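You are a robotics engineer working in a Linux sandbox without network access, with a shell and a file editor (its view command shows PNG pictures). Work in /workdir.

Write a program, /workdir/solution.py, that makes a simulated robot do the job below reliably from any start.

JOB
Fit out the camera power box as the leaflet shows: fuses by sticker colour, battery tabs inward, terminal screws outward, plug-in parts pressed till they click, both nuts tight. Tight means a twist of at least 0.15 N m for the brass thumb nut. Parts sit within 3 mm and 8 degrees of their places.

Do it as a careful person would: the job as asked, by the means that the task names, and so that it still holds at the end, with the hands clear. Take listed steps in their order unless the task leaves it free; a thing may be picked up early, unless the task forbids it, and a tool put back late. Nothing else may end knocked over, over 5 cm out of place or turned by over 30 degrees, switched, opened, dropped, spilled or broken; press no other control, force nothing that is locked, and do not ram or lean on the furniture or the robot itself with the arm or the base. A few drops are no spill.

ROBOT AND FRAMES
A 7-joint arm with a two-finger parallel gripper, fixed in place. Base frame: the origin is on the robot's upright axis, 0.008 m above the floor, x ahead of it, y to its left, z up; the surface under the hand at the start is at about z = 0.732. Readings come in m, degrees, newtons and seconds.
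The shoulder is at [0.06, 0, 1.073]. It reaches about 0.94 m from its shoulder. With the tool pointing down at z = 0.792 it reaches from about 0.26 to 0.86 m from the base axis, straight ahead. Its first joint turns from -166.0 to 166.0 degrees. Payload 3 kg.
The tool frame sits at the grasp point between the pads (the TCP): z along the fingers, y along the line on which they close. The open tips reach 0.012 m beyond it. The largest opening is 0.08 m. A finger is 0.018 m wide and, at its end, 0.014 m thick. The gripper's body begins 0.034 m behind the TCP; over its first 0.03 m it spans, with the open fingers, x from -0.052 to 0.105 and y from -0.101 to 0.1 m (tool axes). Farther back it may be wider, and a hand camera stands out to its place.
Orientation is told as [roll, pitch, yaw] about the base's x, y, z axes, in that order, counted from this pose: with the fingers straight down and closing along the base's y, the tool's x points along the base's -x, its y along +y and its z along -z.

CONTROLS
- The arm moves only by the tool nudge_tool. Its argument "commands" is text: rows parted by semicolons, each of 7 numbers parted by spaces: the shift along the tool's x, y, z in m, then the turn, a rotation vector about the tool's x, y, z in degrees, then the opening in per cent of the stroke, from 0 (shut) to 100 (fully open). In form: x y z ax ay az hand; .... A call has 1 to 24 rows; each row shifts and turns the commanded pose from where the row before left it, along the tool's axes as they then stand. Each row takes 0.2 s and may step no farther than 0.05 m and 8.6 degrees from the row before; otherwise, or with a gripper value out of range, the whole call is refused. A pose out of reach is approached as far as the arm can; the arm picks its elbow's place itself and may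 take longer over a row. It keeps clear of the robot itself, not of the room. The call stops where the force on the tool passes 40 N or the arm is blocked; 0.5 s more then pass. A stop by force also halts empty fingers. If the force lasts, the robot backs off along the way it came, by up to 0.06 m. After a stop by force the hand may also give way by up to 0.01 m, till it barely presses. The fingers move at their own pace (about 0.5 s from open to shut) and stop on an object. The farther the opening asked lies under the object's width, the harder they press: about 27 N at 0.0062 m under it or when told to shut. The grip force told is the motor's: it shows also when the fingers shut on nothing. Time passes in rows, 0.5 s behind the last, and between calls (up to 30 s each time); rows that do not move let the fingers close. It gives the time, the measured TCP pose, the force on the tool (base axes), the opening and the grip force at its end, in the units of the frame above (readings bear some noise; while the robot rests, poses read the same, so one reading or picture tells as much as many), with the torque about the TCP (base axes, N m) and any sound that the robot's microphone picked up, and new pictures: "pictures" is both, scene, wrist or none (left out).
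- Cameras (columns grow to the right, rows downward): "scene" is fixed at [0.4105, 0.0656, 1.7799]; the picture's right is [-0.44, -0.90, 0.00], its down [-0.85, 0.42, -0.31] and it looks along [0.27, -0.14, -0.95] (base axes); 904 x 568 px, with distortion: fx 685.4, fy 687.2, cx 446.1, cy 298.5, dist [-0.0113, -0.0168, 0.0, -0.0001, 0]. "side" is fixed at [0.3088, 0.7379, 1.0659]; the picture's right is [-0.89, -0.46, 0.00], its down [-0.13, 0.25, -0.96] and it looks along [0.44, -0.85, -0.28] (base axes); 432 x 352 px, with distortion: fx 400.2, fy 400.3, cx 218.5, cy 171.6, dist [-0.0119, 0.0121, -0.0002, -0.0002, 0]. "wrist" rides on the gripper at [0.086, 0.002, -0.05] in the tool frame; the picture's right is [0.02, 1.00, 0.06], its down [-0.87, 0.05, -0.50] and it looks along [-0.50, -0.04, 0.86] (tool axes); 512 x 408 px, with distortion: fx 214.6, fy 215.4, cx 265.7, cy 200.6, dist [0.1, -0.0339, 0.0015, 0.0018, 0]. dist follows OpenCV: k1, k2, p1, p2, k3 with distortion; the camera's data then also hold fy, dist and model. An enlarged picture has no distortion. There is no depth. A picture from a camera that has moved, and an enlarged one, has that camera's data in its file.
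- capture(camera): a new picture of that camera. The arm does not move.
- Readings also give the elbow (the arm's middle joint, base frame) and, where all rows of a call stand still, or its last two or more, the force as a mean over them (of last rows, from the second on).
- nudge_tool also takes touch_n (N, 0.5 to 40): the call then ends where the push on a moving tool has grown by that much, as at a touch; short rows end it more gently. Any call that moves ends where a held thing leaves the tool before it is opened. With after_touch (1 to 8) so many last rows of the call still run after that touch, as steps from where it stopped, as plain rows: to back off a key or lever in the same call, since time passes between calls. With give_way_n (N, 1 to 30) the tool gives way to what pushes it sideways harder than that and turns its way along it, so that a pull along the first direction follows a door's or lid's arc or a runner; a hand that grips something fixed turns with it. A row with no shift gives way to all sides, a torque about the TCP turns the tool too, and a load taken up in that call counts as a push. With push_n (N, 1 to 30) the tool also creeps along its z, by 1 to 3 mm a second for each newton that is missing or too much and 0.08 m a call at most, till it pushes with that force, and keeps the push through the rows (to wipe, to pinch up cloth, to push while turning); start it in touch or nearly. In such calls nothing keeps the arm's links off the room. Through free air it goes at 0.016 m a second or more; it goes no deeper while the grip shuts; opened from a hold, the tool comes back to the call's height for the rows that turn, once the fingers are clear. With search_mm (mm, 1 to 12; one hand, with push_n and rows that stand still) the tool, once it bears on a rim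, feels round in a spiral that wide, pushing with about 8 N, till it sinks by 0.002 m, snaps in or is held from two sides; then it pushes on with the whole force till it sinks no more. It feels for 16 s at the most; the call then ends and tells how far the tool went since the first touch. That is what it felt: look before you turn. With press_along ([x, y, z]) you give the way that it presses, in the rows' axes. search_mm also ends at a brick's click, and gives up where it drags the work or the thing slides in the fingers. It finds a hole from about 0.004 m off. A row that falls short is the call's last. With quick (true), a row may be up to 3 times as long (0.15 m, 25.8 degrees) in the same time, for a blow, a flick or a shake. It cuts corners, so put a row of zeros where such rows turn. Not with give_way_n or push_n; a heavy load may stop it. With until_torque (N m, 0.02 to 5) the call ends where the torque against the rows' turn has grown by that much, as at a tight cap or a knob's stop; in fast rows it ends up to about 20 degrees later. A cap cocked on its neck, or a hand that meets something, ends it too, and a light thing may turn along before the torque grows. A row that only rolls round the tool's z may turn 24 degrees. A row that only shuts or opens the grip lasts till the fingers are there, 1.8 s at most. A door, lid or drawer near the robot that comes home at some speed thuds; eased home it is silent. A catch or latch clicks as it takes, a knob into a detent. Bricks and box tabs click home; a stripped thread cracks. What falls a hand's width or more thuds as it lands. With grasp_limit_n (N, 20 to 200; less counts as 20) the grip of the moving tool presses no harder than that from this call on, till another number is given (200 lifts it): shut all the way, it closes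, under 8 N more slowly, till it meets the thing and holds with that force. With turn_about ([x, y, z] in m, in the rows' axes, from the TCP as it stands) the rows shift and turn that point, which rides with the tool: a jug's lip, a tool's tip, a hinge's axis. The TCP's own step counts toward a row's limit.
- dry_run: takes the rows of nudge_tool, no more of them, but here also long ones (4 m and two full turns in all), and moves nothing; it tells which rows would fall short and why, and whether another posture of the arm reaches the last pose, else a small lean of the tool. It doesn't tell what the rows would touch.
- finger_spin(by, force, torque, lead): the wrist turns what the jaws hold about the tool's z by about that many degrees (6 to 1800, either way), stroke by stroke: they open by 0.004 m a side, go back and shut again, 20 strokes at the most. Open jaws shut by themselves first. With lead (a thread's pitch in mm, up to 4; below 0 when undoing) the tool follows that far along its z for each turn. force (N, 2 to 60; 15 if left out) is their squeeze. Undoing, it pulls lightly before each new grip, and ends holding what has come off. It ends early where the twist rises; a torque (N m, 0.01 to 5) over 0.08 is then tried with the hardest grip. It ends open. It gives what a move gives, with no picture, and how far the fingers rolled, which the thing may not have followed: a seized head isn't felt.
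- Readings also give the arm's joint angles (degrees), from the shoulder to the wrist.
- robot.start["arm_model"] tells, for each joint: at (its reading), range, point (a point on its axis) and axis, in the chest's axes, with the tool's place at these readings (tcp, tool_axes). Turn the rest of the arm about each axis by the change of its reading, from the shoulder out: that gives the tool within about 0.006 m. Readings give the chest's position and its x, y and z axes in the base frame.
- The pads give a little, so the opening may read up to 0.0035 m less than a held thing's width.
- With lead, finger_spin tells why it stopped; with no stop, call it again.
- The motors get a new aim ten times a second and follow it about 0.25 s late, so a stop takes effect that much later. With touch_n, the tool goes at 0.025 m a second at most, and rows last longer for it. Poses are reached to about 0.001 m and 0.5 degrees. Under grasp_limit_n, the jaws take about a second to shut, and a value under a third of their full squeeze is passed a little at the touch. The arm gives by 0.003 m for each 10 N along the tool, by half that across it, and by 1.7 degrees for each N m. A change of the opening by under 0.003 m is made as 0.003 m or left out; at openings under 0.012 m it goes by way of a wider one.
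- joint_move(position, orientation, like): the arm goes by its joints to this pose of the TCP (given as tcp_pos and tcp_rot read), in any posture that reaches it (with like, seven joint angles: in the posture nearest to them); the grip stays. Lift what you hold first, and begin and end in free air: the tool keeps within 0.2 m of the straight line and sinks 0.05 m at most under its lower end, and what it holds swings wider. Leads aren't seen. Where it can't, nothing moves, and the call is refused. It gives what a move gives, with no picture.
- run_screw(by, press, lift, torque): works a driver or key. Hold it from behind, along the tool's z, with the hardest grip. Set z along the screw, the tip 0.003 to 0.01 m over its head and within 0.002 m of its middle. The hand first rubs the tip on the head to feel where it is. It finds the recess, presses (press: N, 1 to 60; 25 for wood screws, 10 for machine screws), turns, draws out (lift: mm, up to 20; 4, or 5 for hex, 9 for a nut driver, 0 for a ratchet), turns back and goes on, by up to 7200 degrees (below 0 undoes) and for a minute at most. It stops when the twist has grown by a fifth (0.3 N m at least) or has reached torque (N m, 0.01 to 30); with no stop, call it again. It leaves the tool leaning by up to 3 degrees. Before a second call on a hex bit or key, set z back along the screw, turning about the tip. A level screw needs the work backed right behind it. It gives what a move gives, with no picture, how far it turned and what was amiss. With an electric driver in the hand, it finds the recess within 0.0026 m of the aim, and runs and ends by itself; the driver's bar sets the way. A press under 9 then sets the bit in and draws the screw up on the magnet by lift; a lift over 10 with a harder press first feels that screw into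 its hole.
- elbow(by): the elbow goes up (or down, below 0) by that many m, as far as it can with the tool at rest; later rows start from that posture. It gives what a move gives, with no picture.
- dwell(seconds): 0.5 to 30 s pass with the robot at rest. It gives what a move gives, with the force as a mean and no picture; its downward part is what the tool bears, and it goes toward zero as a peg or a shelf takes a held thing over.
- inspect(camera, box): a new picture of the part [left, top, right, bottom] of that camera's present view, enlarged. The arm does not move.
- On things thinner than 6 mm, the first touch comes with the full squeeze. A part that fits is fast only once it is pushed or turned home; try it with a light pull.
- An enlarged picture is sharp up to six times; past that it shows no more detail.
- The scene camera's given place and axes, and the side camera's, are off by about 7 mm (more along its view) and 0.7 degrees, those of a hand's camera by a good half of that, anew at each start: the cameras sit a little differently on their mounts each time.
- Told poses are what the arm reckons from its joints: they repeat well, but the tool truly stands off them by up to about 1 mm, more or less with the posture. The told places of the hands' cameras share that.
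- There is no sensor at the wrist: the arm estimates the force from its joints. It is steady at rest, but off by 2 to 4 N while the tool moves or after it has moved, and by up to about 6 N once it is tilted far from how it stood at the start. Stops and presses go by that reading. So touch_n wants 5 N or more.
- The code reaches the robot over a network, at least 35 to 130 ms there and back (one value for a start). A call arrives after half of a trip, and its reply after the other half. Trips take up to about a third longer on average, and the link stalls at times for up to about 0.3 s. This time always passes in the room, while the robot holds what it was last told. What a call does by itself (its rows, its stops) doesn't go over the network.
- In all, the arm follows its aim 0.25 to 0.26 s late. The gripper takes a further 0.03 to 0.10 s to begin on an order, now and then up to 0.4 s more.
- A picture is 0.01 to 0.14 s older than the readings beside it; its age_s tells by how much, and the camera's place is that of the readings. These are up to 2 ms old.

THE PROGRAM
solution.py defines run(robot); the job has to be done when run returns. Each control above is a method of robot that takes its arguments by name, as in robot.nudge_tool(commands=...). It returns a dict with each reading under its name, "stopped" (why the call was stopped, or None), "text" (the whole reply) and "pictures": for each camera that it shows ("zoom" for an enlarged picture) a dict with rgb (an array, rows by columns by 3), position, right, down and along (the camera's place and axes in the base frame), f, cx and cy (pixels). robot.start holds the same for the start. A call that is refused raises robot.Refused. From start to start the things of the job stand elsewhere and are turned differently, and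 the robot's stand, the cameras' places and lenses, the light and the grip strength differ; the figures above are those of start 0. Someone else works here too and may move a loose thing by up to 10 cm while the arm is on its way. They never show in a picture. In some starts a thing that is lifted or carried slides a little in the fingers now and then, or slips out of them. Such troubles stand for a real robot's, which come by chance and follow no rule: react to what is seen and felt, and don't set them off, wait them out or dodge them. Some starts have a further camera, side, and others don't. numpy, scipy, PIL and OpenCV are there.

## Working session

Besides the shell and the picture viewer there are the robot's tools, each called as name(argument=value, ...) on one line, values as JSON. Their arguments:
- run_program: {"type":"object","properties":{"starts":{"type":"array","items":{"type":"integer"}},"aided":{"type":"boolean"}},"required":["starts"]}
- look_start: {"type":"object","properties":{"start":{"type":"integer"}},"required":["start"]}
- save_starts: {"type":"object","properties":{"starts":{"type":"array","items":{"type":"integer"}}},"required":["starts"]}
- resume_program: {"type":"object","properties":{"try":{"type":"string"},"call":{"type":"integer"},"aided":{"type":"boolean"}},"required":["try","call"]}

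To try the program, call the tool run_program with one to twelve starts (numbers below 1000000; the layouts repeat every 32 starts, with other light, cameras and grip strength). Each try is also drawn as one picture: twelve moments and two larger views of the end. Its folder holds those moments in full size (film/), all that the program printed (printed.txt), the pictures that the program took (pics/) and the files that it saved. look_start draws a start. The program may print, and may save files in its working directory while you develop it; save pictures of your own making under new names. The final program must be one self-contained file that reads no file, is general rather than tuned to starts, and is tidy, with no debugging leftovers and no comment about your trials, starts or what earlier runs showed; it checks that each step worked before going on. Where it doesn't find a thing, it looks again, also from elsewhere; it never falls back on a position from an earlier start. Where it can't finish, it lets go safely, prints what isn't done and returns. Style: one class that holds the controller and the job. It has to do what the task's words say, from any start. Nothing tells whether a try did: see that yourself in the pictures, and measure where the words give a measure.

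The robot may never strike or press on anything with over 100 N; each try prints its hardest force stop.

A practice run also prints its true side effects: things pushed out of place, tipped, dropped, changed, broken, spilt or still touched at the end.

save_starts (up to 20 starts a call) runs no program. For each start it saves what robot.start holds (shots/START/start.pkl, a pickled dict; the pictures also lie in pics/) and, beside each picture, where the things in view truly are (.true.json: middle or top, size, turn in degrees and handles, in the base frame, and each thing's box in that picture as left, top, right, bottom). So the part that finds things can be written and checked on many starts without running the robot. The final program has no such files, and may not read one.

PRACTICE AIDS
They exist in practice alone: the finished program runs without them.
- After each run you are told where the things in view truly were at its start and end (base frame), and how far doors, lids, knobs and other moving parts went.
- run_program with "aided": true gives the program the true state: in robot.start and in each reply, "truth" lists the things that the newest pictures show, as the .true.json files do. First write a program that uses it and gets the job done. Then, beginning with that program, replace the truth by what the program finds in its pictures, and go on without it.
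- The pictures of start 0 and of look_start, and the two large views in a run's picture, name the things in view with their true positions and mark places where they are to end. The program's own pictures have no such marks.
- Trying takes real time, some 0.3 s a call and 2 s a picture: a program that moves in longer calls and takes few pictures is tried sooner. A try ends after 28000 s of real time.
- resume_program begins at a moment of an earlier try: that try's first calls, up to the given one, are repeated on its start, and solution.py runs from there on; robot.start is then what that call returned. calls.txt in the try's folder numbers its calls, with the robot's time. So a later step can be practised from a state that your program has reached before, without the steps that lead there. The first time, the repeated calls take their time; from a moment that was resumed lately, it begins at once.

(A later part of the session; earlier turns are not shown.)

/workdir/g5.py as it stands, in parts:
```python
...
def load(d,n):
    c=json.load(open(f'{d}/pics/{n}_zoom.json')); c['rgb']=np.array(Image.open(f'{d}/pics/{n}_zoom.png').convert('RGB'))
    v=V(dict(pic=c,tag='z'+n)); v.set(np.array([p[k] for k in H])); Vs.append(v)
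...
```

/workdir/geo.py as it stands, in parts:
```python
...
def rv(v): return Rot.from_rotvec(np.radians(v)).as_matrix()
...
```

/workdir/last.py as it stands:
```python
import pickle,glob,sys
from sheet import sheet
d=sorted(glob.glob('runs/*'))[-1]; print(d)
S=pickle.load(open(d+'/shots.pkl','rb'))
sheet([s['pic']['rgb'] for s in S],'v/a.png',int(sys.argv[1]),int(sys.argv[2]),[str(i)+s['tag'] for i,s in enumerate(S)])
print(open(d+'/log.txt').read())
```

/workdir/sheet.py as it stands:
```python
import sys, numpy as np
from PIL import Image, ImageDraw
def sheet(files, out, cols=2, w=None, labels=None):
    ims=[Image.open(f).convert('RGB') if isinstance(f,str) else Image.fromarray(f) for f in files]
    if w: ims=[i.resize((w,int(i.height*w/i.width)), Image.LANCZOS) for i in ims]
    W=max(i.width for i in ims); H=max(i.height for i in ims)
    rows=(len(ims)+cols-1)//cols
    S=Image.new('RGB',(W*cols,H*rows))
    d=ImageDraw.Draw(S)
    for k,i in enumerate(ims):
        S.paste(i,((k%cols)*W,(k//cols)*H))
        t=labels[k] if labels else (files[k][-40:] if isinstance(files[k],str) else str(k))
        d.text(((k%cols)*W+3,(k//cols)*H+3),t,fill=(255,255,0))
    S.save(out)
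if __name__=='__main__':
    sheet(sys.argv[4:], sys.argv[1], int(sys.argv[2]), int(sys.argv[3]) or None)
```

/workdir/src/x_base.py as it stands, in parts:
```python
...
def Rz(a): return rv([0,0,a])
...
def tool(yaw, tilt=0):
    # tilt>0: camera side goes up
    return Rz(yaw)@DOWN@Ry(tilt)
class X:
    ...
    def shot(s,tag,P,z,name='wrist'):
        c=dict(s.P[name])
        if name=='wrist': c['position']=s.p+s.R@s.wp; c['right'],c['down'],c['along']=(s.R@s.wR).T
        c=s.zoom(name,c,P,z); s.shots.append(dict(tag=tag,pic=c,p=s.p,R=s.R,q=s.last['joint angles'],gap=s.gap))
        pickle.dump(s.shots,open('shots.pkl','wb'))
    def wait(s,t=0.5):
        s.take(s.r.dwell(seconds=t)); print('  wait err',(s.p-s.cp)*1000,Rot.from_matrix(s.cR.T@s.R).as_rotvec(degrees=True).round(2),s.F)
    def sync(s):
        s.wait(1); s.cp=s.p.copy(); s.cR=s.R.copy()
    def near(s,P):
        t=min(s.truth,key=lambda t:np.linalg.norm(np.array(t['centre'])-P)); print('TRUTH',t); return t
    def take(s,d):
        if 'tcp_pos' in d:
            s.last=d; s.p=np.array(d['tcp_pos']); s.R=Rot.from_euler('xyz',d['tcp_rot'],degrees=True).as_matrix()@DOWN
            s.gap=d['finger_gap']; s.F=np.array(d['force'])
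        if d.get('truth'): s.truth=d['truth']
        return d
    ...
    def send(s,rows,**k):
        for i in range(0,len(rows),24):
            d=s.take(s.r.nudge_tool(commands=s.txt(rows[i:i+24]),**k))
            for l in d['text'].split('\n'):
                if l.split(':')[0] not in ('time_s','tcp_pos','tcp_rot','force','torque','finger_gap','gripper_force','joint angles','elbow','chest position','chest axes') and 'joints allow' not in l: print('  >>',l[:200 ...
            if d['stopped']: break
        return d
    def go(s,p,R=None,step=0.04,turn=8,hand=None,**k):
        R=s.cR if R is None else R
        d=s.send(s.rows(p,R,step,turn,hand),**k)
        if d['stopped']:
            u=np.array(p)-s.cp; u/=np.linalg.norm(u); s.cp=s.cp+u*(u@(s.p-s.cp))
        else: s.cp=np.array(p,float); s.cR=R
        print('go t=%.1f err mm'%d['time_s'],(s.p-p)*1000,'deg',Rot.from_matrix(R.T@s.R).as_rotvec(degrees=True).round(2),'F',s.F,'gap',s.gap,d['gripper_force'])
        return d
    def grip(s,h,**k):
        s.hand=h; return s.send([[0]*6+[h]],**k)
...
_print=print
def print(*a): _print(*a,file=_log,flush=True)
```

View /workdir/v/a.png

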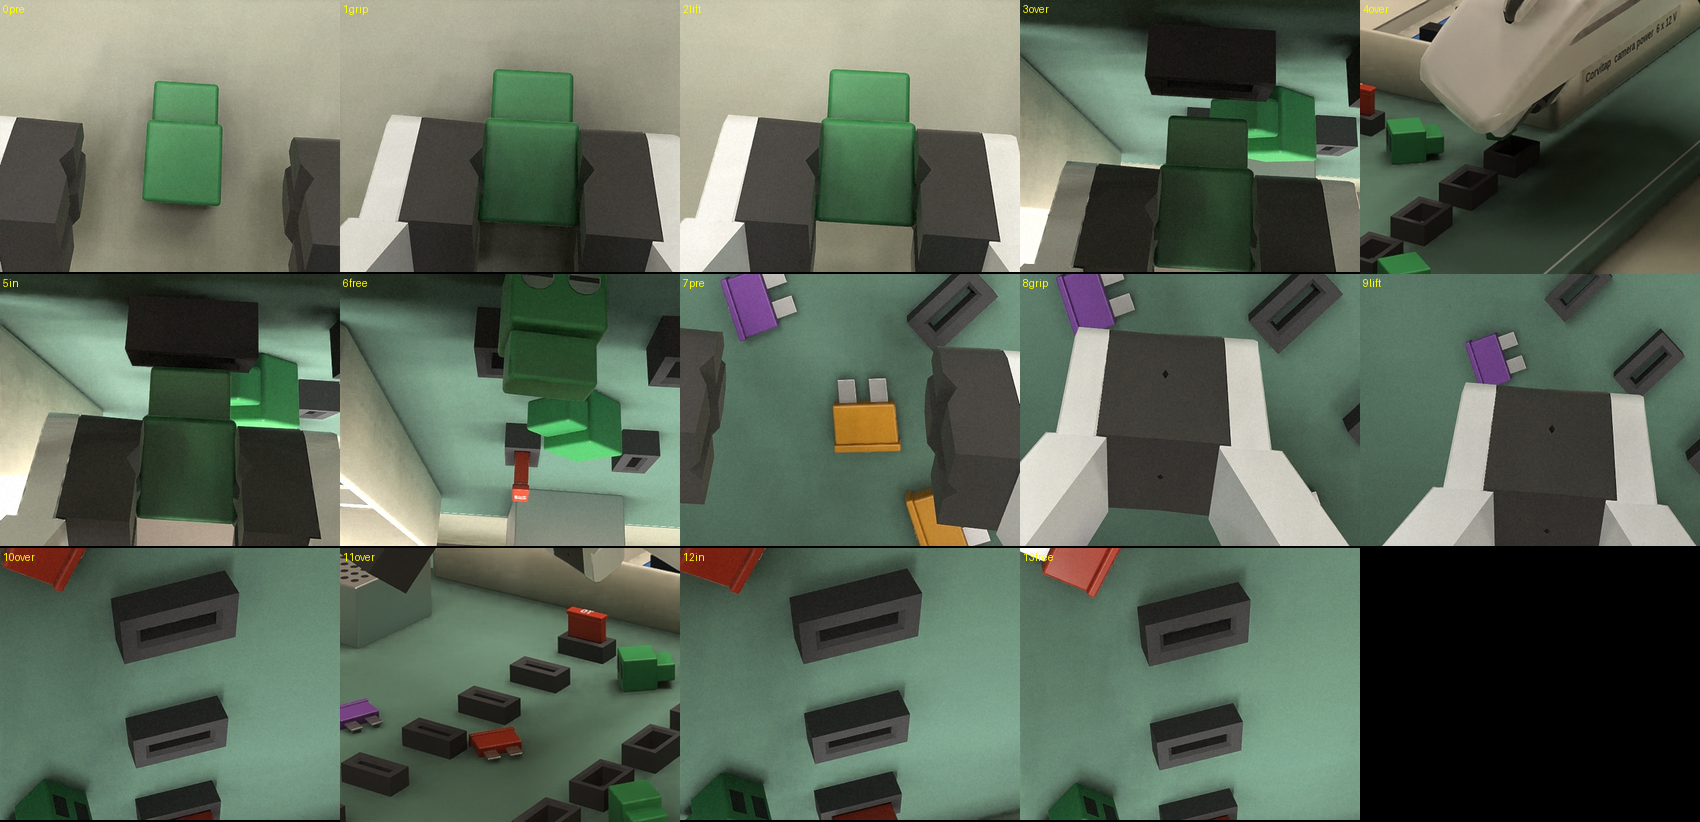

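```bash
cd /workdir; cat > k1.py <<'EOF'
from geo import *
am=pickle.load(open('shots/0/start.pkl','rb'))['arm_model']
def fk(q):
    R=np.eye(3); t=np.array([0,0,1.073]); pts=[];ax=[]
    for i in range(7):
        p=np.array(am['point'][i]); a=np.array(am['axis'][i]); pts.append(R@p+t); ax.append(R@a)
        r=rv(a*(q[i]-am['at'][i])); t=t+R@(p-r@p); R=R@r
    return R@am['tcp']+t,R@np.array(am['tool_axes']).T,np.array(pts),np.array(ax)
def dh(q):
    q=np.radians([q[0],q[1],q[2],-q[3],q[4],180-q[5],q[6]])
    T=np.eye(4); T[:3,3]=[0.06,0,1.073]
    for (a,d,al),t in zip([(0,0,0),(0,0,-90),(0,.316,90),(.0825,0,90),(-.0825,.384,-90),(0,0,90),(.088,.207,90)],q):
        ca,sa=np.cos(np.radians(al)),np.sin(np.radians(al)); c,s=np.cos(t),np.sin(t)
        T=T@np.array([[c,-s,0,a],[s*ca,c*ca,-sa,-d*sa],[s*sa,c*sa,ca,d*ca],[0,0,0,1]])
    return T
for s in pickle.load(open('runs/006_start0/shots.pkl','rb'))[1:12:2]:
    p,R,P,A=fk(s['q']); T=dh(s['q']); print(s['tag'],s['q'],(T[:3,3]-s['p'])*1000,Rot.from_matrix(T[:3,:3].T@s['R']).as_rotvec(degrees=True),P[5],P[6],A[5])
EOF
python3 k1.py; python3 sheet.py v/a.png 2 700 runs/006_start0/film/02* runs/006_start0/film/04*; head -c 600 runs/006_start0/calls.txt
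```

```text
grip [1.4, 36.1, -3.5, 123.7, 56.0, 61.6, 20.1] [ 0.352 -0.179 -0.379] [  0.054   0.06  179.976] [ 0.523 -0.016  0.948] [0.541 0.022 0.816] [0.792 0.55  0.267]
over [15.1, 36.6, 1.6, 138.0, 24.6, -28.3, -5.4] [-0.043  0.862  0.307] [   0.088   -0.097 -179.933] [0.417 0.108 0.903] [0.548 0.092 0.861] [0.141 0.988 0.054]
in [13.1, 37.4, 3.9, 137.4, 26.6, -29.0, -7.9] [0.071 0.004 0.224] [ -0.033   0.004 179.963] [0.418 0.111 0.9  ] [0.548 0.091 0.857] [0.179 0.981 0.078]
pre [28.9, 82.5, -29.2, 20.7, 10.8, 111.4, -21.4] [0.099 0.772 0.412] [   0.018    0.051 -179.949] [0.719 0.285 1.043] [0.751 0.251 0.912] [-0.361  0.878 -0.315]
lift [36.2, 64.2, -28.0, 50.7, 6.2, 100.9, -23.1] [ 0.266 -0.261 -0.378] [ -0.003   0.021 179.98 ] [0.705 0.282 1.084] [0.738 0.246 0.954] [-0.334  0.883 -0.33 ]
over [73.3, 56.0, -57.0, 113.5, 35.2, 37.0, 105.9] [0.347 0.114 0.399] [   0.062   -0.121 -179.955] [0.533 0.213 0.995] [0.637 0.177 0.911] [ 0.014  0.926 -0.376]
1 2.9 s nudge_tool
2 3.9 s nudge_tool
3 5.0 s dwell
4 6.0 s dwell
5 7.1 s dwell
6 7.2 s inspect
7 9.0 s nudge_tool
8 10.0 s dwell
9 11.0 s nudge_tool
10 11.1 s inspect
11 12.1 s nudge_tool
12 12.1 s inspect
13 15.3 s nudge_tool
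14 16.9 s nudge_tool
15 18.0 s dwell
16 18.0 s inspect
17 18.1 s inspect
18 20.2 s nudge_tool
19 21.2 s dwell
20 21.3 s inspect
21 22.1 s nudge_tool
22 23.3 s nudge_tool
23 23.3 s inspect
24 24.3 s nudge_tool
25 27.3 s nudge_tool
26 28.2 s nudge_tool
27 29.3 s dwell
28 30.4 s dwell
29 31.5 s dwell
30 31.5 s inspect
31 32.5 s nudge_tool
32 33.6 s dwell
33 35.0 s nudge_to
```

View /workdir/v/a.png

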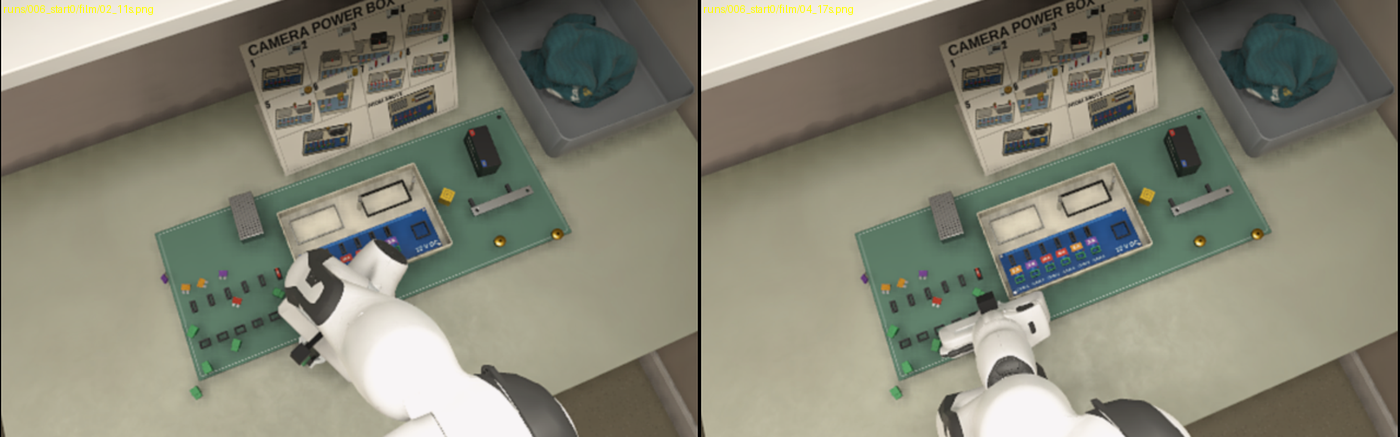

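```bash
cd /workdir; sed -i "s/        print('go t=/        if k or np.linalg.norm(s.p-p)>0.0015: print('go t=/; s/not in ('time_s',/not in ('mean force','time_s',/" src/x_base.py; cat > src/e5.py <<'EOF'
O=np.array([653.1,-70.57,754.95])/1000; BY=-93.49; RB=Rz(BY); Z=np.array([0,0,1.])
def B(x,y,z): return O+RB@np.array([x,y,z])/1000
def T(psi,t=0): return tool(BY+90+psi,t)
def pp(x,name,a,pa,b,pb,hand,depth,force,zoom=2,rel=True):
    print('==',name)
    x.go(B(a[0],a[1],130),T(pa),hand=hand); x.go(B(*a)+Z*0.03); x.go(B(*a),step=0.008); x.grip(0); print('gap',x.gap,x.last['gripper_force'])
    x.go(B(a[0],a[1],130)); x.shot(name,x.p-Z*0.01,zoom); x.go(B(b[0],b[1],130),T(pb)); x.go(B(*b)+Z*(depth+0.004),step=0.01); x.wait(); x.shot(name,x.p-Z*0.015,zoom)
    x.near(x.p-Z*0.01)
    x.go(B(*b)-Z*0.004,step=0.002,touch_n=6); x.near(x.p-Z*0.01)
    if force:
        for i in range(force):
            x.go(x.cp-Z*0.002,step=0.001); print('  z',(x.p-B(*b))*1000,x.F)
        x.go(x.p)
    if rel:
        x.grip(x.gap/0.0008+8); x.go(B(b[0],b[1],b[2]+40)); x.shot(name,B(*b),zoom); x.near(B(*b)-Z*0.005); x.go(B(b[0],b[1],130))
def run(robot):
    x=X(robot)
    pp(x,'supply',(-175.2,157.8,11),-2.94,(-46.5,91.6,14.4),-90,90,0.008,4,1.3)
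    pp(x,'battery',(338.9,109.2,32),-6.4,(108,91.8,35.4),90,80,0.012,4,1.3)
    pp(x,'strap',(333.1,-4.8,8),90.3,(107.8,91.9,54),90,50,0.02,0,1.3)
    pp(x,'nut',(289.2,-81.8,2),0,(166.8,91.9,72),0,50,0.004,0,4,False)
    for i in range(3):
        d=x.take(robot.finger_spin(by=1800,force=15,torque=0.25,lead=1.0)); print(d['text'].split('\n')[:7],d['text'].split('\n')[12:],d['stopped'])
        x.shot('spin',B(166.8,91.9,55),6,'side')
        if 'twist' in d['text']: break
    x.sync(); x.hand=50; x.go(x.cp+Z*0.06)
    pp(x,'relay',(227.7,46,11),44,(146.8,-1.5,24.4),0,55,0.008,5,3)
    pp(x,'fuse',(-154.6,22.7,9.5),0,(-16.4,20.77,24),0,20,0.007,5,5)
    _print('ok')
EOF
cat src/x_base.py src/e5.py > solution.py
```

```text
(no output)
```

run_program(starts=[0], aided=true)

```text
start 0: the program ran to its end; ended at 143 s after 116 calls; force stops 0; side effects: none; picture: runs/007_start0/film.png
truly, at the start (base frame, m): stand-by battery middle [0.741, -0.416, 0.766], turned 170.0 degrees; battery strap middle [0.628, -0.403, 0.753], turned 87.0 degrees; orange fuse middle [0.733, 0.228, 0.744], turned -131.0 degrees; terminal block middle [0.54, 0.314, 0.739], turned 101.0 degrees; purple fuse middle [0.777, 0.293, 0.741], turned 87.0 degrees; terminal block middle [0.508, 0.103, 0.739], turned 22.0 degrees; red fuse middle [0.668, 0.18, 0.744], turned 140.0 degrees; terminal block middle [0.65, 0.279, 0.749], turned 37.0 degrees; red fuse middle [0.685, 0.082, 0.752], turned -94.0 degrees; terminal block middle [0.575, 0.277, 0.749], turned -84.0 degrees; orange fuse middle [0.737, 0.263, 0.744], turned 152.0 degrees; terminal block middle [0.648, 0.097, 0.749], turned 129.0 degrees; purple fuse middle [0.732, 0.185, 0.744], turned 154.0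 degrees; terminal block middle [0.59, 0.212, 0.749], turned 50.0 degrees; relay middle [0.685, -0.301, 0.755], turned 40.0 degrees; supply module middle [0.821, 0.095, 0.756], turned 173.0 degrees
truly, at the end (base frame, m): stand-by battery middle [0.739, -0.184, 0.77], turned -94.0 degrees; battery strap middle [0.739, -0.184, 0.799], turned 87.0 degrees; orange fuse middle [0.733, 0.228, 0.743], turned -131.0 degrees; terminal block middle [0.54, 0.314, 0.739], turned 101.0 degrees; purple fuse middle [0.777, 0.293, 0.741], turned 87.0 degrees; terminal block middle [0.508, 0.103, 0.739], turned 22.0 degrees; red fuse middle [0.668, 0.18, 0.743], turned 140.0 degrees; terminal block middle [0.65, 0.279, 0.749], turned 37.0 degrees; red fuse middle [0.675, -0.056, 0.771], turned -94.0 degrees; terminal block middle [0.575, 0.277, 0.749], turned -84.0 degrees; orange fuse middle [0.737, 0.263, 0.743], turned 152.0 degrees; terminal block middle [0.648, 0.097, 0.749], turned 129.0 degrees; purple fuse middle [0.732, 0.185, 0.743], turned 154.0 degrees; terminal block middle [0.59, 0.212, 0.749], turned 50.0 degrees; relay middle [0.643, -0.217, 0.772], turned -4.0 degrees; supply module middle [0.824, 0.094, 0.756], turned 174.0 degrees
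ok
```

```bash
cd /workdir; python3 last.py 6 300 | sed "s/'size.*'yaw/yaw/; s/the force on the tool changed.*//; s/ deg \[[^]]*\]//" | grep -v '^go.*gap' 
```

```text
runs/007_start0
== supply
gap 0.0489 27.6
  >> stopped in row 3: the held thing left the tool; the commanded pose is now the measured one
  wait err [-0.5608  0.3323  0.25  ] [-0.1  -0.1   0.11] [-0.3 -0.3  2.2]
TRUTH {'name': 'red fuse', 'centre': [0.685, 0.082, 0.752], yaw': -94.0, 'tilt': 0, 'foot_top_z': [0.743, 0.761]}
TRUTH {'name': 'red fuse', 'centre': [0.685, 0.082, 0.752], yaw': -94.0, 'tilt': 0, 'foot_top_z': [0.743, 0.761]}
  z [-0.4608  0.5323 -5.95  ] [-0.5 -0.1  2.2]
  z [-0.1608  0.2323 -8.05  ] [-0.5 -0.6  1.9]
  z [ -0.3608   0.3323 -10.35  ] [-0.7 -0.4  2.4]
  z [ -0.1608   0.4323 -11.85  ] [-0.6 -0.1  3.5]
TRUTH {'name': 'red fuse', 'centre': [0.685, 0.082, 0.752], yaw': -94.0, 'tilt': 0, 'foot_top_z': [0.743, 0.761]}
== battery
gap 0.0414 26.7
  wait err [ 0.0447  0.758  -0.85  ] [ 0.1  -0.1   0.01] [-0.6 -0.7 -1.5]
TRUTH {'name': 'stand-by battery', 'centre': [0.738, -0.184, 0.786], yaw': -94.0, 'tilt': 0, 'foot_top_z': [0.76, 0.811]}
  >> stopped in row 11: 
TRUTH {'name': 'stand-by battery', 'centre': [0.738, -0.184, 0.77], yaw': -94.0, 'tilt': 0, 'foot_top_z': [0.745, 0.796]}
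  z [ 0.2447  0.158  -0.05  ] [-2.5 -0.3  4.9]
  z [ 0.2447  0.158  -0.05  ] [-1.8  0.2  7.4]
  z [ 0.3447  0.158  -0.05  ] [-6.4  0.5 14.2]
  z [ 0.3447  0.158  -0.15  ] [-7.4  0.7 16.4]
TRUTH {'name': 'stand-by battery', 'centre': [0.738, -0.184, 0.77], yaw': -94.0, 'tilt': 0, 'foot_top_z': [0.745, 0.795]}
== strap
gap 0.0186 26.7
  wait err [-0.1673  0.1644 -1.05  ] [ 0.1  -0.1  -0.19] [-1.  -0.5  1.6]
TRUTH {'name': 'battery strap', 'centre': [0.738, -0.185, 0.823], yaw': 87.0, 'tilt': 0, 'foot_top_z': [0.819, 0.826]}
  >> stopped in row 15: 
TRUTH {'name': 'battery strap', 'centre': [0.739, -0.184, 0.799], yaw': 87.0, 'tilt': 0, 'foot_top_z': [0.795, 0.803]}
TRUTH {'name': 'battery strap', 'centre': [0.739, -0.184, 0.799], yaw': 87.0, 'tilt': 0, 'foot_top_z': [0.795, 0.803]}
== nut
gap 0.0225 26.9
  >> heard: thud
  >> stopped in row 4: the held thing left the tool; the commanded pose is now the measured one
  wait err [-0.7757  0.455   0.65  ] [ 0.1   0.1  -0.19] [-1.1 -1.2  3.6]
TRUTH {'name': 'battery strap', 'centre': [0.739, -0.184, 0.799], yaw': 87.0, 'tilt': 0, 'foot_top_z': [0.795, 0.803]}
  >> stopped in row 7: 
TRUTH {'name': 'battery strap', 'centre': [0.739, -0.184, 0.799], yaw': 87.0, 'tilt': 0, 'foot_top_z': [0.795, 0.803]}
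['time_s: 89.0', 'tcp_pos: [0.734, -0.2421, 0.8261]', 'tcp_rot: [-0.1, 0.1, -3.3]', 'force: [0.4, -1.2, 4.2]', 'mean force: [0.42, -1.13, 4.26]', 'torque: [0.21, -0.1, 0.0]', 'finger_gap: 0.0'] ['fingers rolled: 0.0', 'strokes: 0', 'stopped: the jaws are shut, and hold nothing'] the jaws are shut, and hold nothing
['time_s: 91.1', 'tcp_pos: [0.734, -0.2421, 0.8261]', 'tcp_rot: [-0.1, 0.1, -3.3]', 'force: [0.5, -1.2, 4.3]', 'mean force: [0.44, -1.12, 4.24]', 'torque: [0.2, -0.09, 0.0]', 'finger_gap: 0.0'] ['fingers rolled: 0.0', 'strokes: 0', 'stopped: the jaws are shut, and hold nothing'] the jaws are shut, and hold nothing
['time_s: 93.3', 'tcp_pos: [0.734, -0.2421, 0.8261]', 'tcp_rot: [-0.1, 0.1, -3.3]', 'force: [0.4, -1.2, 4.3]', 'mean force: [0.44, -1.16, 4.25]', 'torque: [0.23, -0.1, 0.02]', 'finger_gap: 0.0'] ['fingers rolled: 0.0', 'strokes: 0', 'stopped: the jaws are shut, and hold nothing'] the jaws are shut, and hold nothing
  wait err [-0.6757  0.555   0.    ] [ 0.1   0.1  -0.19] [ 0.4 -1.1  4.2]
== relay
gap 0.0246 27.0
  wait err [ 0.1336 -0.3936  0.05  ] [-0.    0.1   0.11] [-0.4 -1.2  2.2]
TRUTH {'name': 'relay', 'centre': [0.643, -0.218, 0.781], yaw': -4.0, 'tilt': 0, 'foot_top_z': [0.767, 0.794]}
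  >> stopped in row 6: 
TRUTH {'name': 'relay', 'centre': [0.643, -0.217, 0.774], yaw': -4.0, 'tilt': 0, 'foot_top_z': [0.761, 0.788]}
  z [-0.1664  0.0064  5.65  ] [-1.4  0.3  6.7]
  z [-0.0664  0.0064  5.15  ] [-3.1  1.1 10.5]
  z [-0.0664  0.0064  4.85  ] [-4.3  1.6 13. ]
  z [ 0.0336 -0.0936  3.45  ] [-5.7  1.9 16.5]
  z [ 0.0336 -0.0936  3.05  ] [-6.3  2.  18.5]
TRUTH {'name': 'relay', 'centre': [0.643, -0.217, 0.772], yaw': -4.0, 'tilt': 0, 'foot_top_z': [0.758, 0.785]}
== fuse
gap 0.0039 27.6
  wait err [-0.2298  0.3648 -0.85  ] [0.   0.   0.11] [ 0.8 -0.9  1.1]
TRUTH {'name': 'red fuse', 'centre': [0.675, -0.055, 0.778], yaw': -94.0, 'tilt': 1, 'foot_top_z': [0.768, 0.787]}
  >> stopped in row 5: 
TRUTH {'name': 'red fuse', 'centre': [0.675, -0.056, 0.773], yaw': -94.0, 'tilt': 1, 'foot_top_z': [0.764, 0.783]}
  z [-0.1298  0.0648  5.65  ] [ 0.7 -0.8  6. ]
  z [ 0.1702 -0.3352  4.95  ] [-1.1 -0.5  9.7]
  z [ 0.2702 -0.1352  4.05  ] [-0.7 -1.1 13.3]
  z [ 0.2702 -0.1352  3.95  ] [-2.2 -1.  16.4]
  z [ 0.2702 -0.0352  3.95  ] [-4.1 -0.8 20.7]
TRUTH {'name': 'red fuse', 'centre': [0.675, -0.056, 0.771], yaw': -94.0, 'tilt': 0, 'foot_top_z': [0.762, 0.781]}
```

View /workdir/v/a.png

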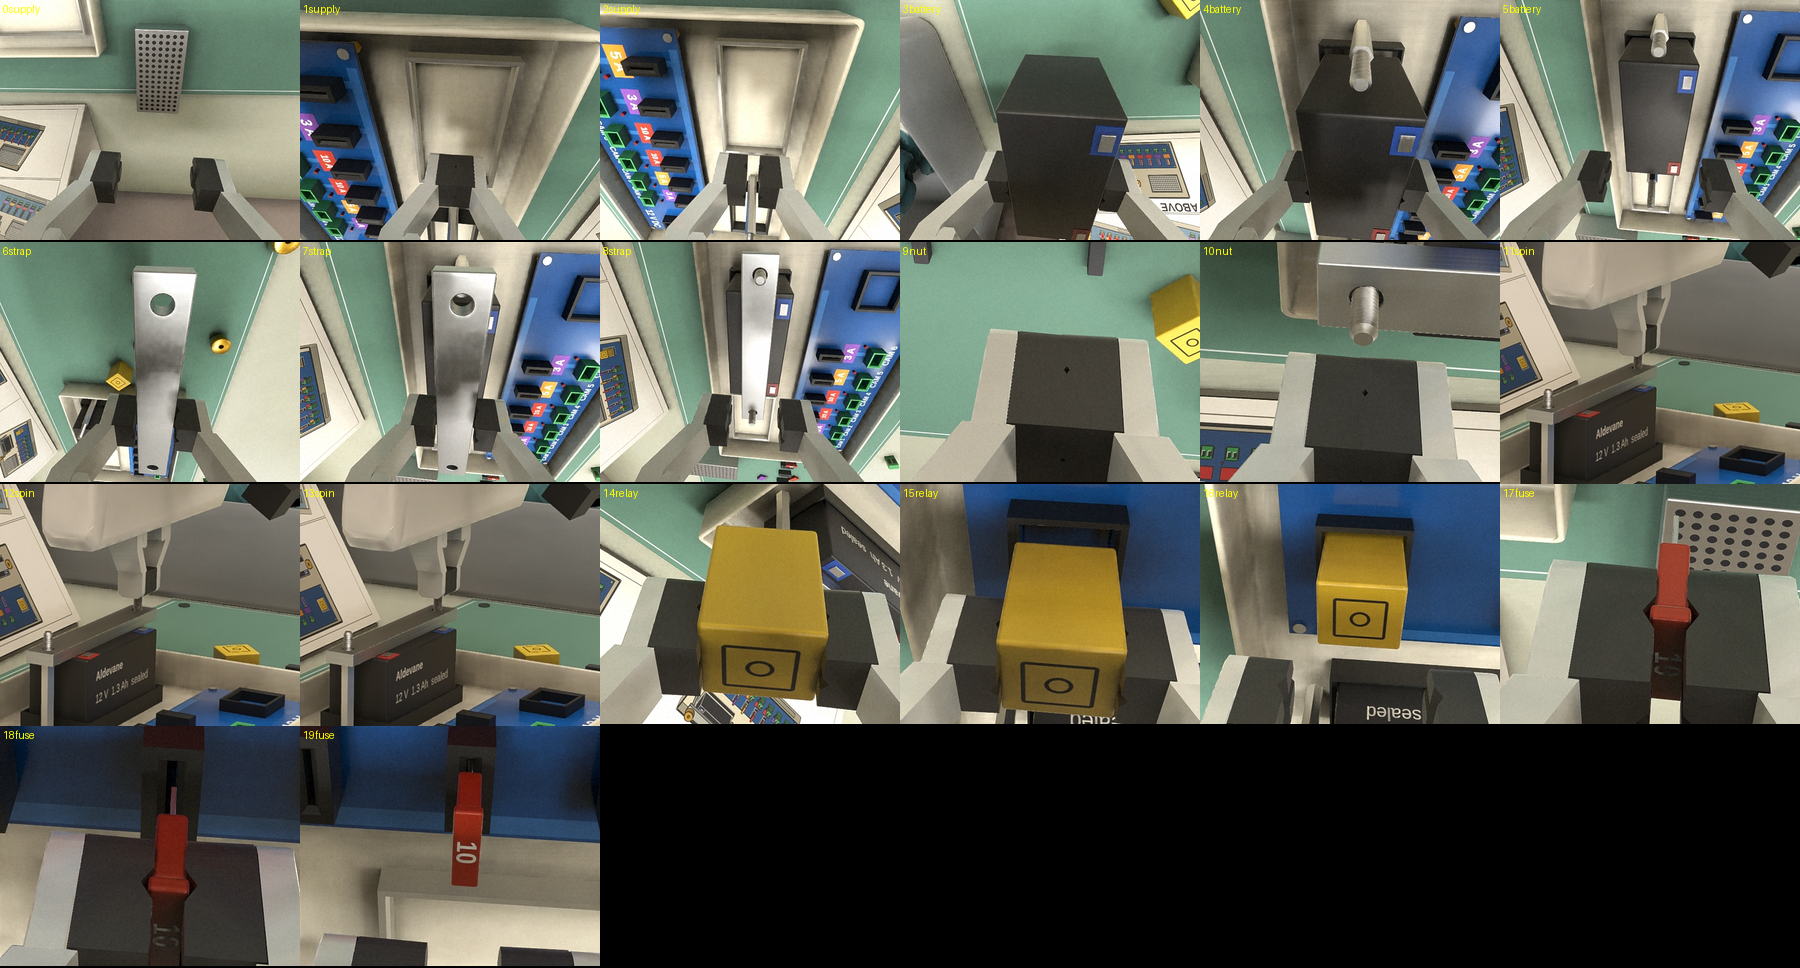

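```bash
cd /workdir; cat > src/e6.py <<'EOF'
O=np.array([653.1,-70.57,754.95])/1000; BY=-93.49; RB=Rz(BY); Z=np.array([0,0,1.])
def B(x,y,z): return O+RB@np.array([x,y,z])/1000
def T(psi,t=0): return tool(BY+90+psi,t)
def pp(x,name,a,pa,b,pb,hand,depth,force,H,zoom=2,rel=True):
    print('==',name)
    x.go(B(a[0],a[1],130),T(pa),hand=hand); x.go(B(*a)+Z*0.03)
    for i in range(3):
        x.go(B(*a),step=0.008); x.grip(0); print('gap',x.gap,x.last['gripper_force'])
        if not x.go(B(a[0],a[1],H),step=0.01)['stopped']: break
        print('lost at',x.p-B(*a)); x.grip(100); x.sync()
    x.go(B(b[0],b[1],H),T(pb)); x.go(B(*b)+Z*(depth+0.004),step=0.01); x.wait(); x.shot(name,x.p-Z*0.015,zoom)
    x.near(x.p-Z*0.01)
    x.go(B(*b)-Z*0.004,step=0.002,touch_n=6); x.near(x.p-Z*0.01); print('  z',(x.p-B(*b))*1000,x.F)
    if force:
        for i in range(force):
            x.go(x.cp-Z*0.003,step=0.001); print('  z',(x.p-B(*b))*1000,x.F)
        x.go(x.p)
    if rel:
        x.grip(x.gap/0.0008+8); x.go(B(b[0],b[1],b[2]+40)); x.shot(name,B(*b),zoom); x.near(B(*b)-Z*0.005); x.go(B(b[0],b[1],130))
def run(robot):
    x=X(robot)
    pp(x,'supply',(-175.2,157.8,11),-2.94,(-46.5,91.6,14.4),-90,90,0.008,5,50,1.3)
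    pp(x,'battery',(338.9,109.2,32),-6.4,(108,91.8,35.4),90,80,0.012,0,115,1.3)
    pp(x,'strap',(333.1,-4.8,8),90.3,(107.8,91.9,54),90,50,0.02,0,85,1.3)
    pp(x,'nut',(289.2,-81.8,2),0,(166.8,91.9,68),0,50,0.008,0,90,4,False)
    for i in range(3):
        d=x.take(robot.finger_spin(by=1800,force=15,torque=0.25,lead=1.0)); print(d['text'].split('\n')[:8],d['text'].split('\n')[12:])
        x.shot('spin',B(166.8,91.9,55),6,'side')
        if 'twist' in d['text']: break
    x.sync(); x.hand=50; x.go(x.cp+Z*0.06); x.shot('spin',B(166.8,91.9,55),6,'side')
    pp(x,'relay',(227.7,46,11),44,(146.8,-1.5,24.4),0,55,0.008,7,100,3)
    pp(x,'fuse',(-154.6,22.7,9.5),0,(-16.4,20.77,24),0,20,0.007,7,50,5)
    x.go([0.45,0.35,1.0],tool(110)); x.shot('hand',x.p+Z*0.06,1.5,'side')
    _print('ok')
EOF
cat src/x_base.py src/e6.py > solution.py
```

```text
(no output)
```

run_program(starts=[0], aided=true)

```text
start 0: the program ran to its end; ended at 289 s after 116 calls; force stops 1, the hardest at 65 N; side effects: none; picture: runs/008_start0/film.png
truly, at the start (base frame, m): stand-by battery middle [0.741, -0.416, 0.766], turned 170.0 degrees; battery strap middle [0.628, -0.403, 0.753], turned 87.0 degrees; orange fuse middle [0.733, 0.228, 0.744], turned -131.0 degrees; terminal block middle [0.54, 0.314, 0.739], turned 101.0 degrees; purple fuse middle [0.777, 0.293, 0.741], turned 87.0 degrees; terminal block middle [0.508, 0.103, 0.739], turned 22.0 degrees; red fuse middle [0.668, 0.18, 0.744], turned 140.0 degrees; terminal block middle [0.65, 0.279, 0.749], turned 37.0 degrees; red fuse middle [0.685, 0.082, 0.752], turned -94.0 degrees; terminal block middle [0.575, 0.277, 0.749], turned -84.0 degrees; orange fuse middle [0.737, 0.263, 0.744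], turned 152.0 degrees; terminal block middle [0.648, 0.097, 0.749], turned 129.0 degrees; purple fuse middle [0.732, 0.185, 0.744], turned 154.0 degrees; terminal block middle [0.59, 0.212, 0.749], turned 50.0 degrees; relay middle [0.685, -0.301, 0.755], turned 40.0 degrees; supply module middle [0.821, 0.095, 0.756], turned 173.0 degrees
truly, at the end (base frame, m): stand-by battery middle [0.738, -0.184, 0.77], turned -94.0 degrees; battery strap middle [0.739, -0.185, 0.801], turned 86.0 degrees; orange fuse middle [0.733, 0.228, 0.744], turned -131.0 degrees; terminal block middle [0.54, 0.314, 0.739], turned 101.0 degrees; purple fuse middle [0.777, 0.293, 0.741], turned 87.0 degrees; terminal block middle [0.508, 0.103, 0.739], turned 22.0 degrees; red fuse middle [0.668, 0.18, 0.744], turned 140.0 degrees; terminal block middle [0.65, 0.279, 0.749], turned 37.0 degrees; red fuse middle [0.676, -0.056, 0.767], turned -93.0 degrees; terminal block middle [0.575, 0.277, 0.749], turned -84.0 degrees; orange fuse middle [0.737, 0.263, 0.744], turned 152.0 degrees; terminal block middle [0.648, 0.097, 0.749], turned 129.0 degrees; purple fuse middle [0.732, 0.185, 0.744], turned 154.0 degrees; terminal block middle [0.59, 0.212, 0.749], turned 50.0 degrees; relay middle [0.643, -0.217, 0.768], turned -4.0 degrees; supply module middle [0.748, -0.03, 0.76], turned 87.0 degrees
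ok
```

```bash
cd /workdir; python3 last.py 6 280 | sed "s/'size.*'yaw/yaw/; s/the force on the tool changed.*//; s/ deg \[[^]]*\]//" | grep -v '^go.*gap\|wait err' 
```

```text
runs/008_start0
== supply
gap 0.0489 27.4
  >> stopped in row 4: the held thing left the tool; the commanded pose is now the measured one
lost at [-0.0006  0.0005  0.0387]
gap 0.0489 27.1
TRUTH {'name': 'supply module', 'centre': [0.747, -0.031, 0.772], yaw': 87.0, 'tilt': 0, 'foot_top_z': [0.757, 0.786]}
  >> stopped in row 5: 
TRUTH {'name': 'supply module', 'centre': [0.747, -0.031, 0.768], yaw': 87.0, 'tilt': 0, 'foot_top_z': [0.753, 0.782]}
  z [0.0392 0.2323 7.85  ] [-0.3 -0.4  0.8]
  z [0.6392 0.9323 5.95  ] [-1.1  2.3  4.9]
  z [0.4392 0.8323 5.45  ] [-3.6  2.7  9.6]
  z [0.4392 0.8323 4.85  ] [-4.9  2.8 13.3]
  z [0.6392 0.7323 3.35  ] [-7.6  3.  18.1]
  >> heard: snap
  z [ 0.6392  0.6323 -0.55  ] [-8.2  3.7 19.1]
TRUTH {'name': 'supply module', 'centre': [0.748, -0.03, 0.76], yaw': 87.0, 'tilt': 0, 'foot_top_z': [0.745, 0.774]}
== battery
gap 0.0414 27.0
TRUTH {'name': 'stand-by battery', 'centre': [0.738, -0.184, 0.785], yaw': -94.0, 'tilt': 0, 'foot_top_z': [0.76, 0.81]}
  >> stopped in row 11: 
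TRUTH {'name': 'stand-by battery', 'centre': [0.738, -0.184, 0.77], yaw': -94.0, 'tilt': 0, 'foot_top_z': [0.745, 0.796]}
  z [-0.2553  0.158  -0.15  ] [-1.1 -0.3  0.1]
TRUTH {'name': 'stand-by battery', 'centre': [0.738, -0.184, 0.77], yaw': -94.0, 'tilt': 0, 'foot_top_z': [0.745, 0.795]}
== strap
gap 0.0183 27.3
TRUTH {'name': 'battery strap', 'centre': [0.738, -0.184, 0.823], yaw': 86.0, 'tilt': 0, 'foot_top_z': [0.819, 0.827]}
  >> stopped in row 15: 
TRUTH {'name': 'battery strap', 'centre': [0.738, -0.184, 0.799], yaw': 86.0, 'tilt': 0, 'foot_top_z': [0.795, 0.803]}
  z [ 0.1327 -0.2356  0.25  ] [ 1.4 -0.8  3.4]
TRUTH {'name': 'battery strap', 'centre': [0.738, -0.184, 0.799], yaw': 86.0, 'tilt': 0, 'foot_top_z': [0.795, 0.803]}
== nut
gap 0.0222 26.3
TRUTH {'name': 'battery strap', 'centre': [0.738, -0.184, 0.799], yaw': 86.0, 'tilt': 0, 'foot_top_z': [0.795, 0.803]}
  >> stopped in row 8: 
TRUTH {'name': 'battery strap', 'centre': [0.738, -0.184, 0.799], yaw': 86.0, 'tilt': 0, 'foot_top_z': [0.795, 0.803]}
  z [-0.8757 -0.445   1.15  ] [-0.3 -0.2  5. ]
['time_s: 155.4', 'tcp_pos: [0.7349, -0.2432, 0.8224]', 'tcp_rot: [-0.4, 0.3, -143.8]', 'force: [-0.4, -1.3, 1.0]', 'mean force: [-0.42, -1.29, 0.98]', 'torque: [0.31, -0.21, -0.01]', 'finger_gap: 0.0351', 'gripper_force: 0.0'] ['fingers rolled: 1220.0', 'strokes: 8']
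['time_s: 229.1', 'tcp_pos: [0.7344, -0.2434, 0.8204]', 'tcp_rot: [1.0, 0.5, 6.7]', 'force: [0.1, 0.1, 2.8]', 'mean force: [0.08, 0.2, 2.91]', 'torque: [0.22, -0.06, 0.04]', 'finger_gap: 0.0348', 'gripper_force: 0.1'] ['fingers rolled: 926.0', 'strokes: 8', 'stopped: the twist at the wrist rose to the torque asked for']
== relay
gap 0.0246 27.3
TRUTH {'name': 'relay', 'centre': [0.643, -0.217, 0.781], yaw': -4.0, 'tilt': 0, 'foot_top_z': [0.767, 0.794]}
  >> stopped in row 4: 
TRUTH {'name': 'relay', 'centre': [0.642, -0.217, 0.776], yaw': -4.0, 'tilt': 0, 'foot_top_z': [0.762, 0.789]}
  z [-0.3664 -0.0936  7.05  ] [-0.4 -0.5  3.2]
  z [-0.1664  0.1064  5.75  ] [-2.8 -2.4  7.4]
  z [-0.1664  0.0064  5.05  ] [-4.6 -1.7 11.4]
  z [-0.1664  0.1064  3.65  ] [-6.  -0.9 15.5]
  z [-0.2664 -0.0936  2.95  ] [-7.3  1.1 19.3]
  >> heard: snap
  z [-0.0664 -0.1936 -0.55  ] [-8.7  0.1 20. ]
  z [ 0.0336 -0.1936 -0.55  ] [-11.3   1.1  26.4]
  z [ 0.2336 -0.1936 -0.85  ] [-12.6   3.2  31.7]
TRUTH {'name': 'relay', 'centre': [0.643, -0.217, 0.768], yaw': -4.0, 'tilt': 0, 'foot_top_z': [0.755, 0.782]}
== fuse
gap 0.0039 26.6
TRUTH {'name': 'red fuse', 'centre': [0.674, -0.055, 0.778], yaw': -93.0, 'tilt': 2, 'foot_top_z': [0.768, 0.787]}
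  >> stopped in row 6: 
TRUTH {'name': 'red fuse', 'centre': [0.675, -0.056, 0.773], yaw': -93.0, 'tilt': 1, 'foot_top_z': [0.764, 0.782]}
  z [0.4702 0.1648 5.45  ] [-0.4 -0.8  4.3]
  z [0.2702 0.1648 5.25  ] [ 0.5 -1.1  8.3]
  z [0.5702 0.1648 3.75  ] [-1.4 -1.  13.2]
  z [0.7702 0.0648 2.55  ] [-3.7 -0.3 18.1]
  >> heard: snap
  z [ 1.0702 -0.1352 -0.25  ] [-4.2 -1.  17.3]
  z [ 1.0702 -0.2352 -0.35  ] [-8.4 -0.7 25.4]
  z [ 1.1702 -0.2352 -0.35  ] [-8.8 -1.1 30.9]
  >> stops so far: 1, the hardest at 65 N
  >> stopped in row 4: the force on the tool passed its limit at 65 N (the readings are from after the stop); the commanded pose is now the measured one
  z [ 1.5702 -0.1352 -2.05  ] [-0.4 -0.3  5.6]
  >> stops so far: 1, the hardest at 65 N
  >> stops so far: 1, the hardest at 65 N
  >> stops so far: 1, the hardest at 65 N
TRUTH {'name': 'red fuse', 'centre': [0.676, -0.056, 0.767], yaw': -93.0, 'tilt': 0, 'foot_top_z': [0.758, 0.777]}
  >> stops so far: 1, the hardest at 65 N
  >> stops so far: 1, the hardest at 65 N
```

View /workdir/v/a.png

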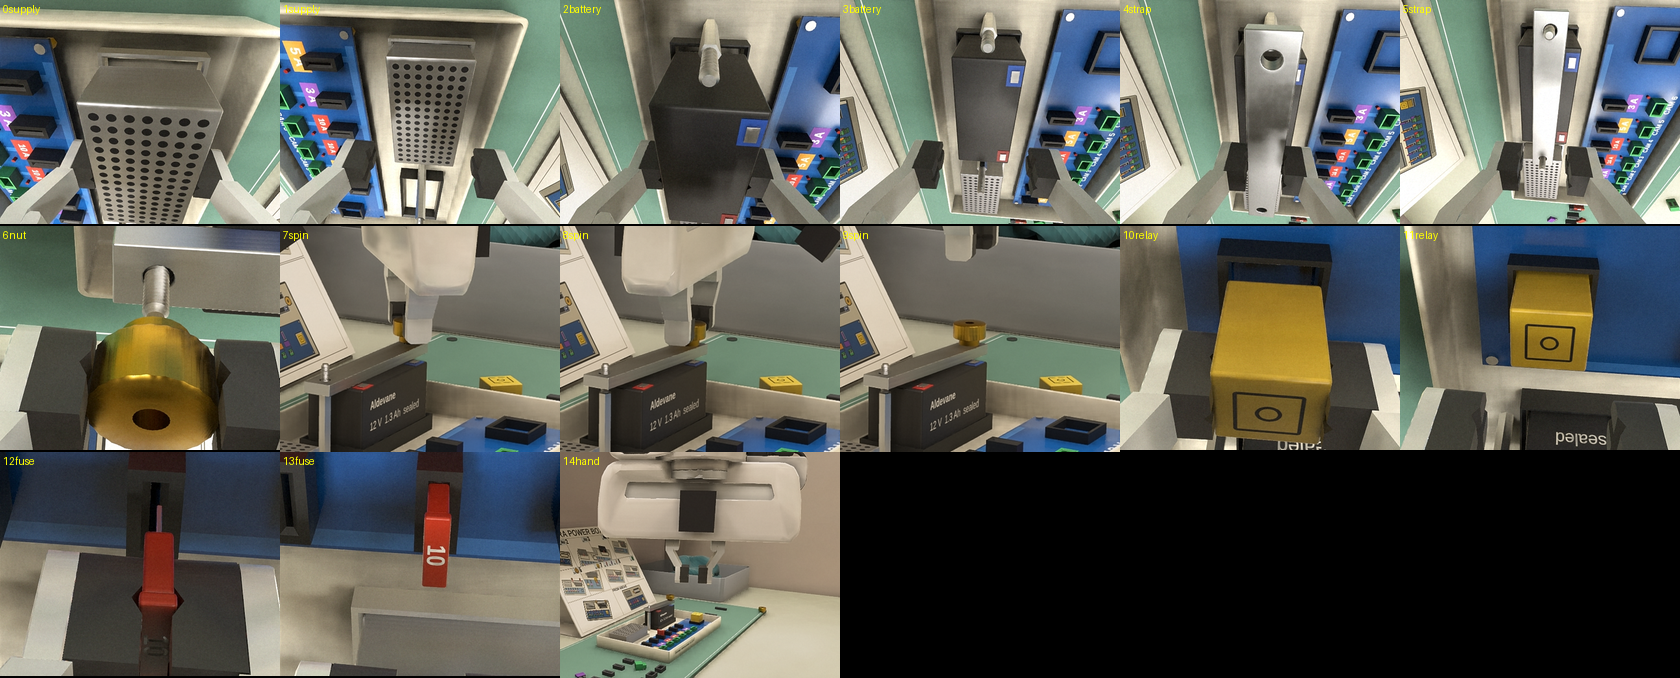

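```bash
cd /workdir
cat > src/e7.py <<'EOF'
O=np.array([653.1,-70.57,754.95])/1000; BY=-93.49; RB=Rz(BY); Z=np.array([0,0,1.])
def B(x,y,z): return O+RB@np.array([x,y,z])/1000
def stand(x,c,u,L,T,s0,hold,hyaw,b,zs,depth,a=51):
    U=Rz(u)[:,0]; R=tool(u+180,a)
    head=np.array([c[0],c[1],zs+T/2])-U*L/2
    p=head+U*s0; p[2]=zs+0.0148
    x.go(p+Z*0.06,R,hand=36); x.go(p+Z*0.02); x.go(p,step=0.006); x.wait(); x.grip(0); print('gap',x.gap,x.last['gripper_force'],x.F)
    tip=R.T@(head+U*L-p)
    x.go(p+Z*0.02,step=0.01); x.shot('lift',x.p+R@tip/2,4); x.near(x.p)
    R2=tool(hyaw,-b); q=hold-R2@tip
    x.go(p+Z*0.05); x.go(q+Z*0.03,R2); x.go(q+Z*0.004,step=0.01); x.wait()
    x.shot('over',hold+Z*0.008,4); x.near(x.p)
    x.go(q-Z*depth,step=0.001,touch_n=6); x.wait(); x.shot('in',hold+Z*0.008,4); x.near(x.p)
    x.grip(x.gap/0.0008+8); x.go(x.cp-R2[:,2]*0.01+Z*0.02,step=0.01); x.shot('free',hold+Z*0.008,4); x.near(hold)
    x.go(x.cp+Z*0.05)
def drag(x,c,top,d,tilt):
    p=np.array([c[0],c[1],top+0.012*np.cos(np.radians(tilt))+0.00875*abs(np.sin(np.radians(tilt)))])
    x.go(p+Z*0.05,tool(10,tilt),hand=0); x.go(p+Z*0.005); x.go(p-Z*0.004,step=0.002); print(x.F)
    x.go(x.cp+d,step=0.005); print(x.F); x.go(x.cp+Z*0.04); x.shot('drag',p+d,2); x.near(p+d)
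def run(robot):
    x=X(robot)
    stand(x,[0.54,0.314],191,0.022,0.0145,0.0,np.array([0.47,0.47,0.732]),49,37,0.732,0.001) if 0 else None
    for c,u,L,T,s0,hold,hy,b,dep in (([0.59,0.212],140,0.022,0.0145,0,np.array([0.47,0.47,0.732]),49,37,0.001),([0.737,0.263],152,0.0182,0.005,0.0,B(-189.2,22.7,-5.2),BY,32,0.005),([0.732,0.185],154,0.0182,0.005,0.002,B(-223.8,22.7,-5.2),BY,31,0.005)):
        p=np.array([c[0],c[1],0.7414+0.0125+(0.005 if T>0.01 else 0)])-Rz(u)[:,0]*0.004
        x.go(p+Z*0.06,tool(u-180),hand=32); x.go(p,step=0.008); x.grip(0); print('gap',x.gap); x.go(p+Z*0.02,step=0.01)
        s=np.array([0.42,0.2,p[2]-0.0094]); x.go(s+Z*0.03,tool(29)); x.go(s,step=0.005); x.grip(32); x.go(s+Z*0.05); x.shot('st',s-Z*0.01,5); x.near(s)
        stand(x,s+Rz(209)[:,0]*0.004,-151,L,T,s0,hold,hy,b,0.732,dep)
    drag(x,[0.821,0.095],0.770,np.array([-0.03,0,0]),-25)
    drag(x,[0.733,0.228],0.746,np.array([0,0.03,0]),0)
    drag(x,[0.54,0.314],0.7465,np.array([-0.03,0,0]),0)
    _print('ok')
EOF
cat src/x_base.py src/e7.py > solution.py
```

```text
(no output)
```

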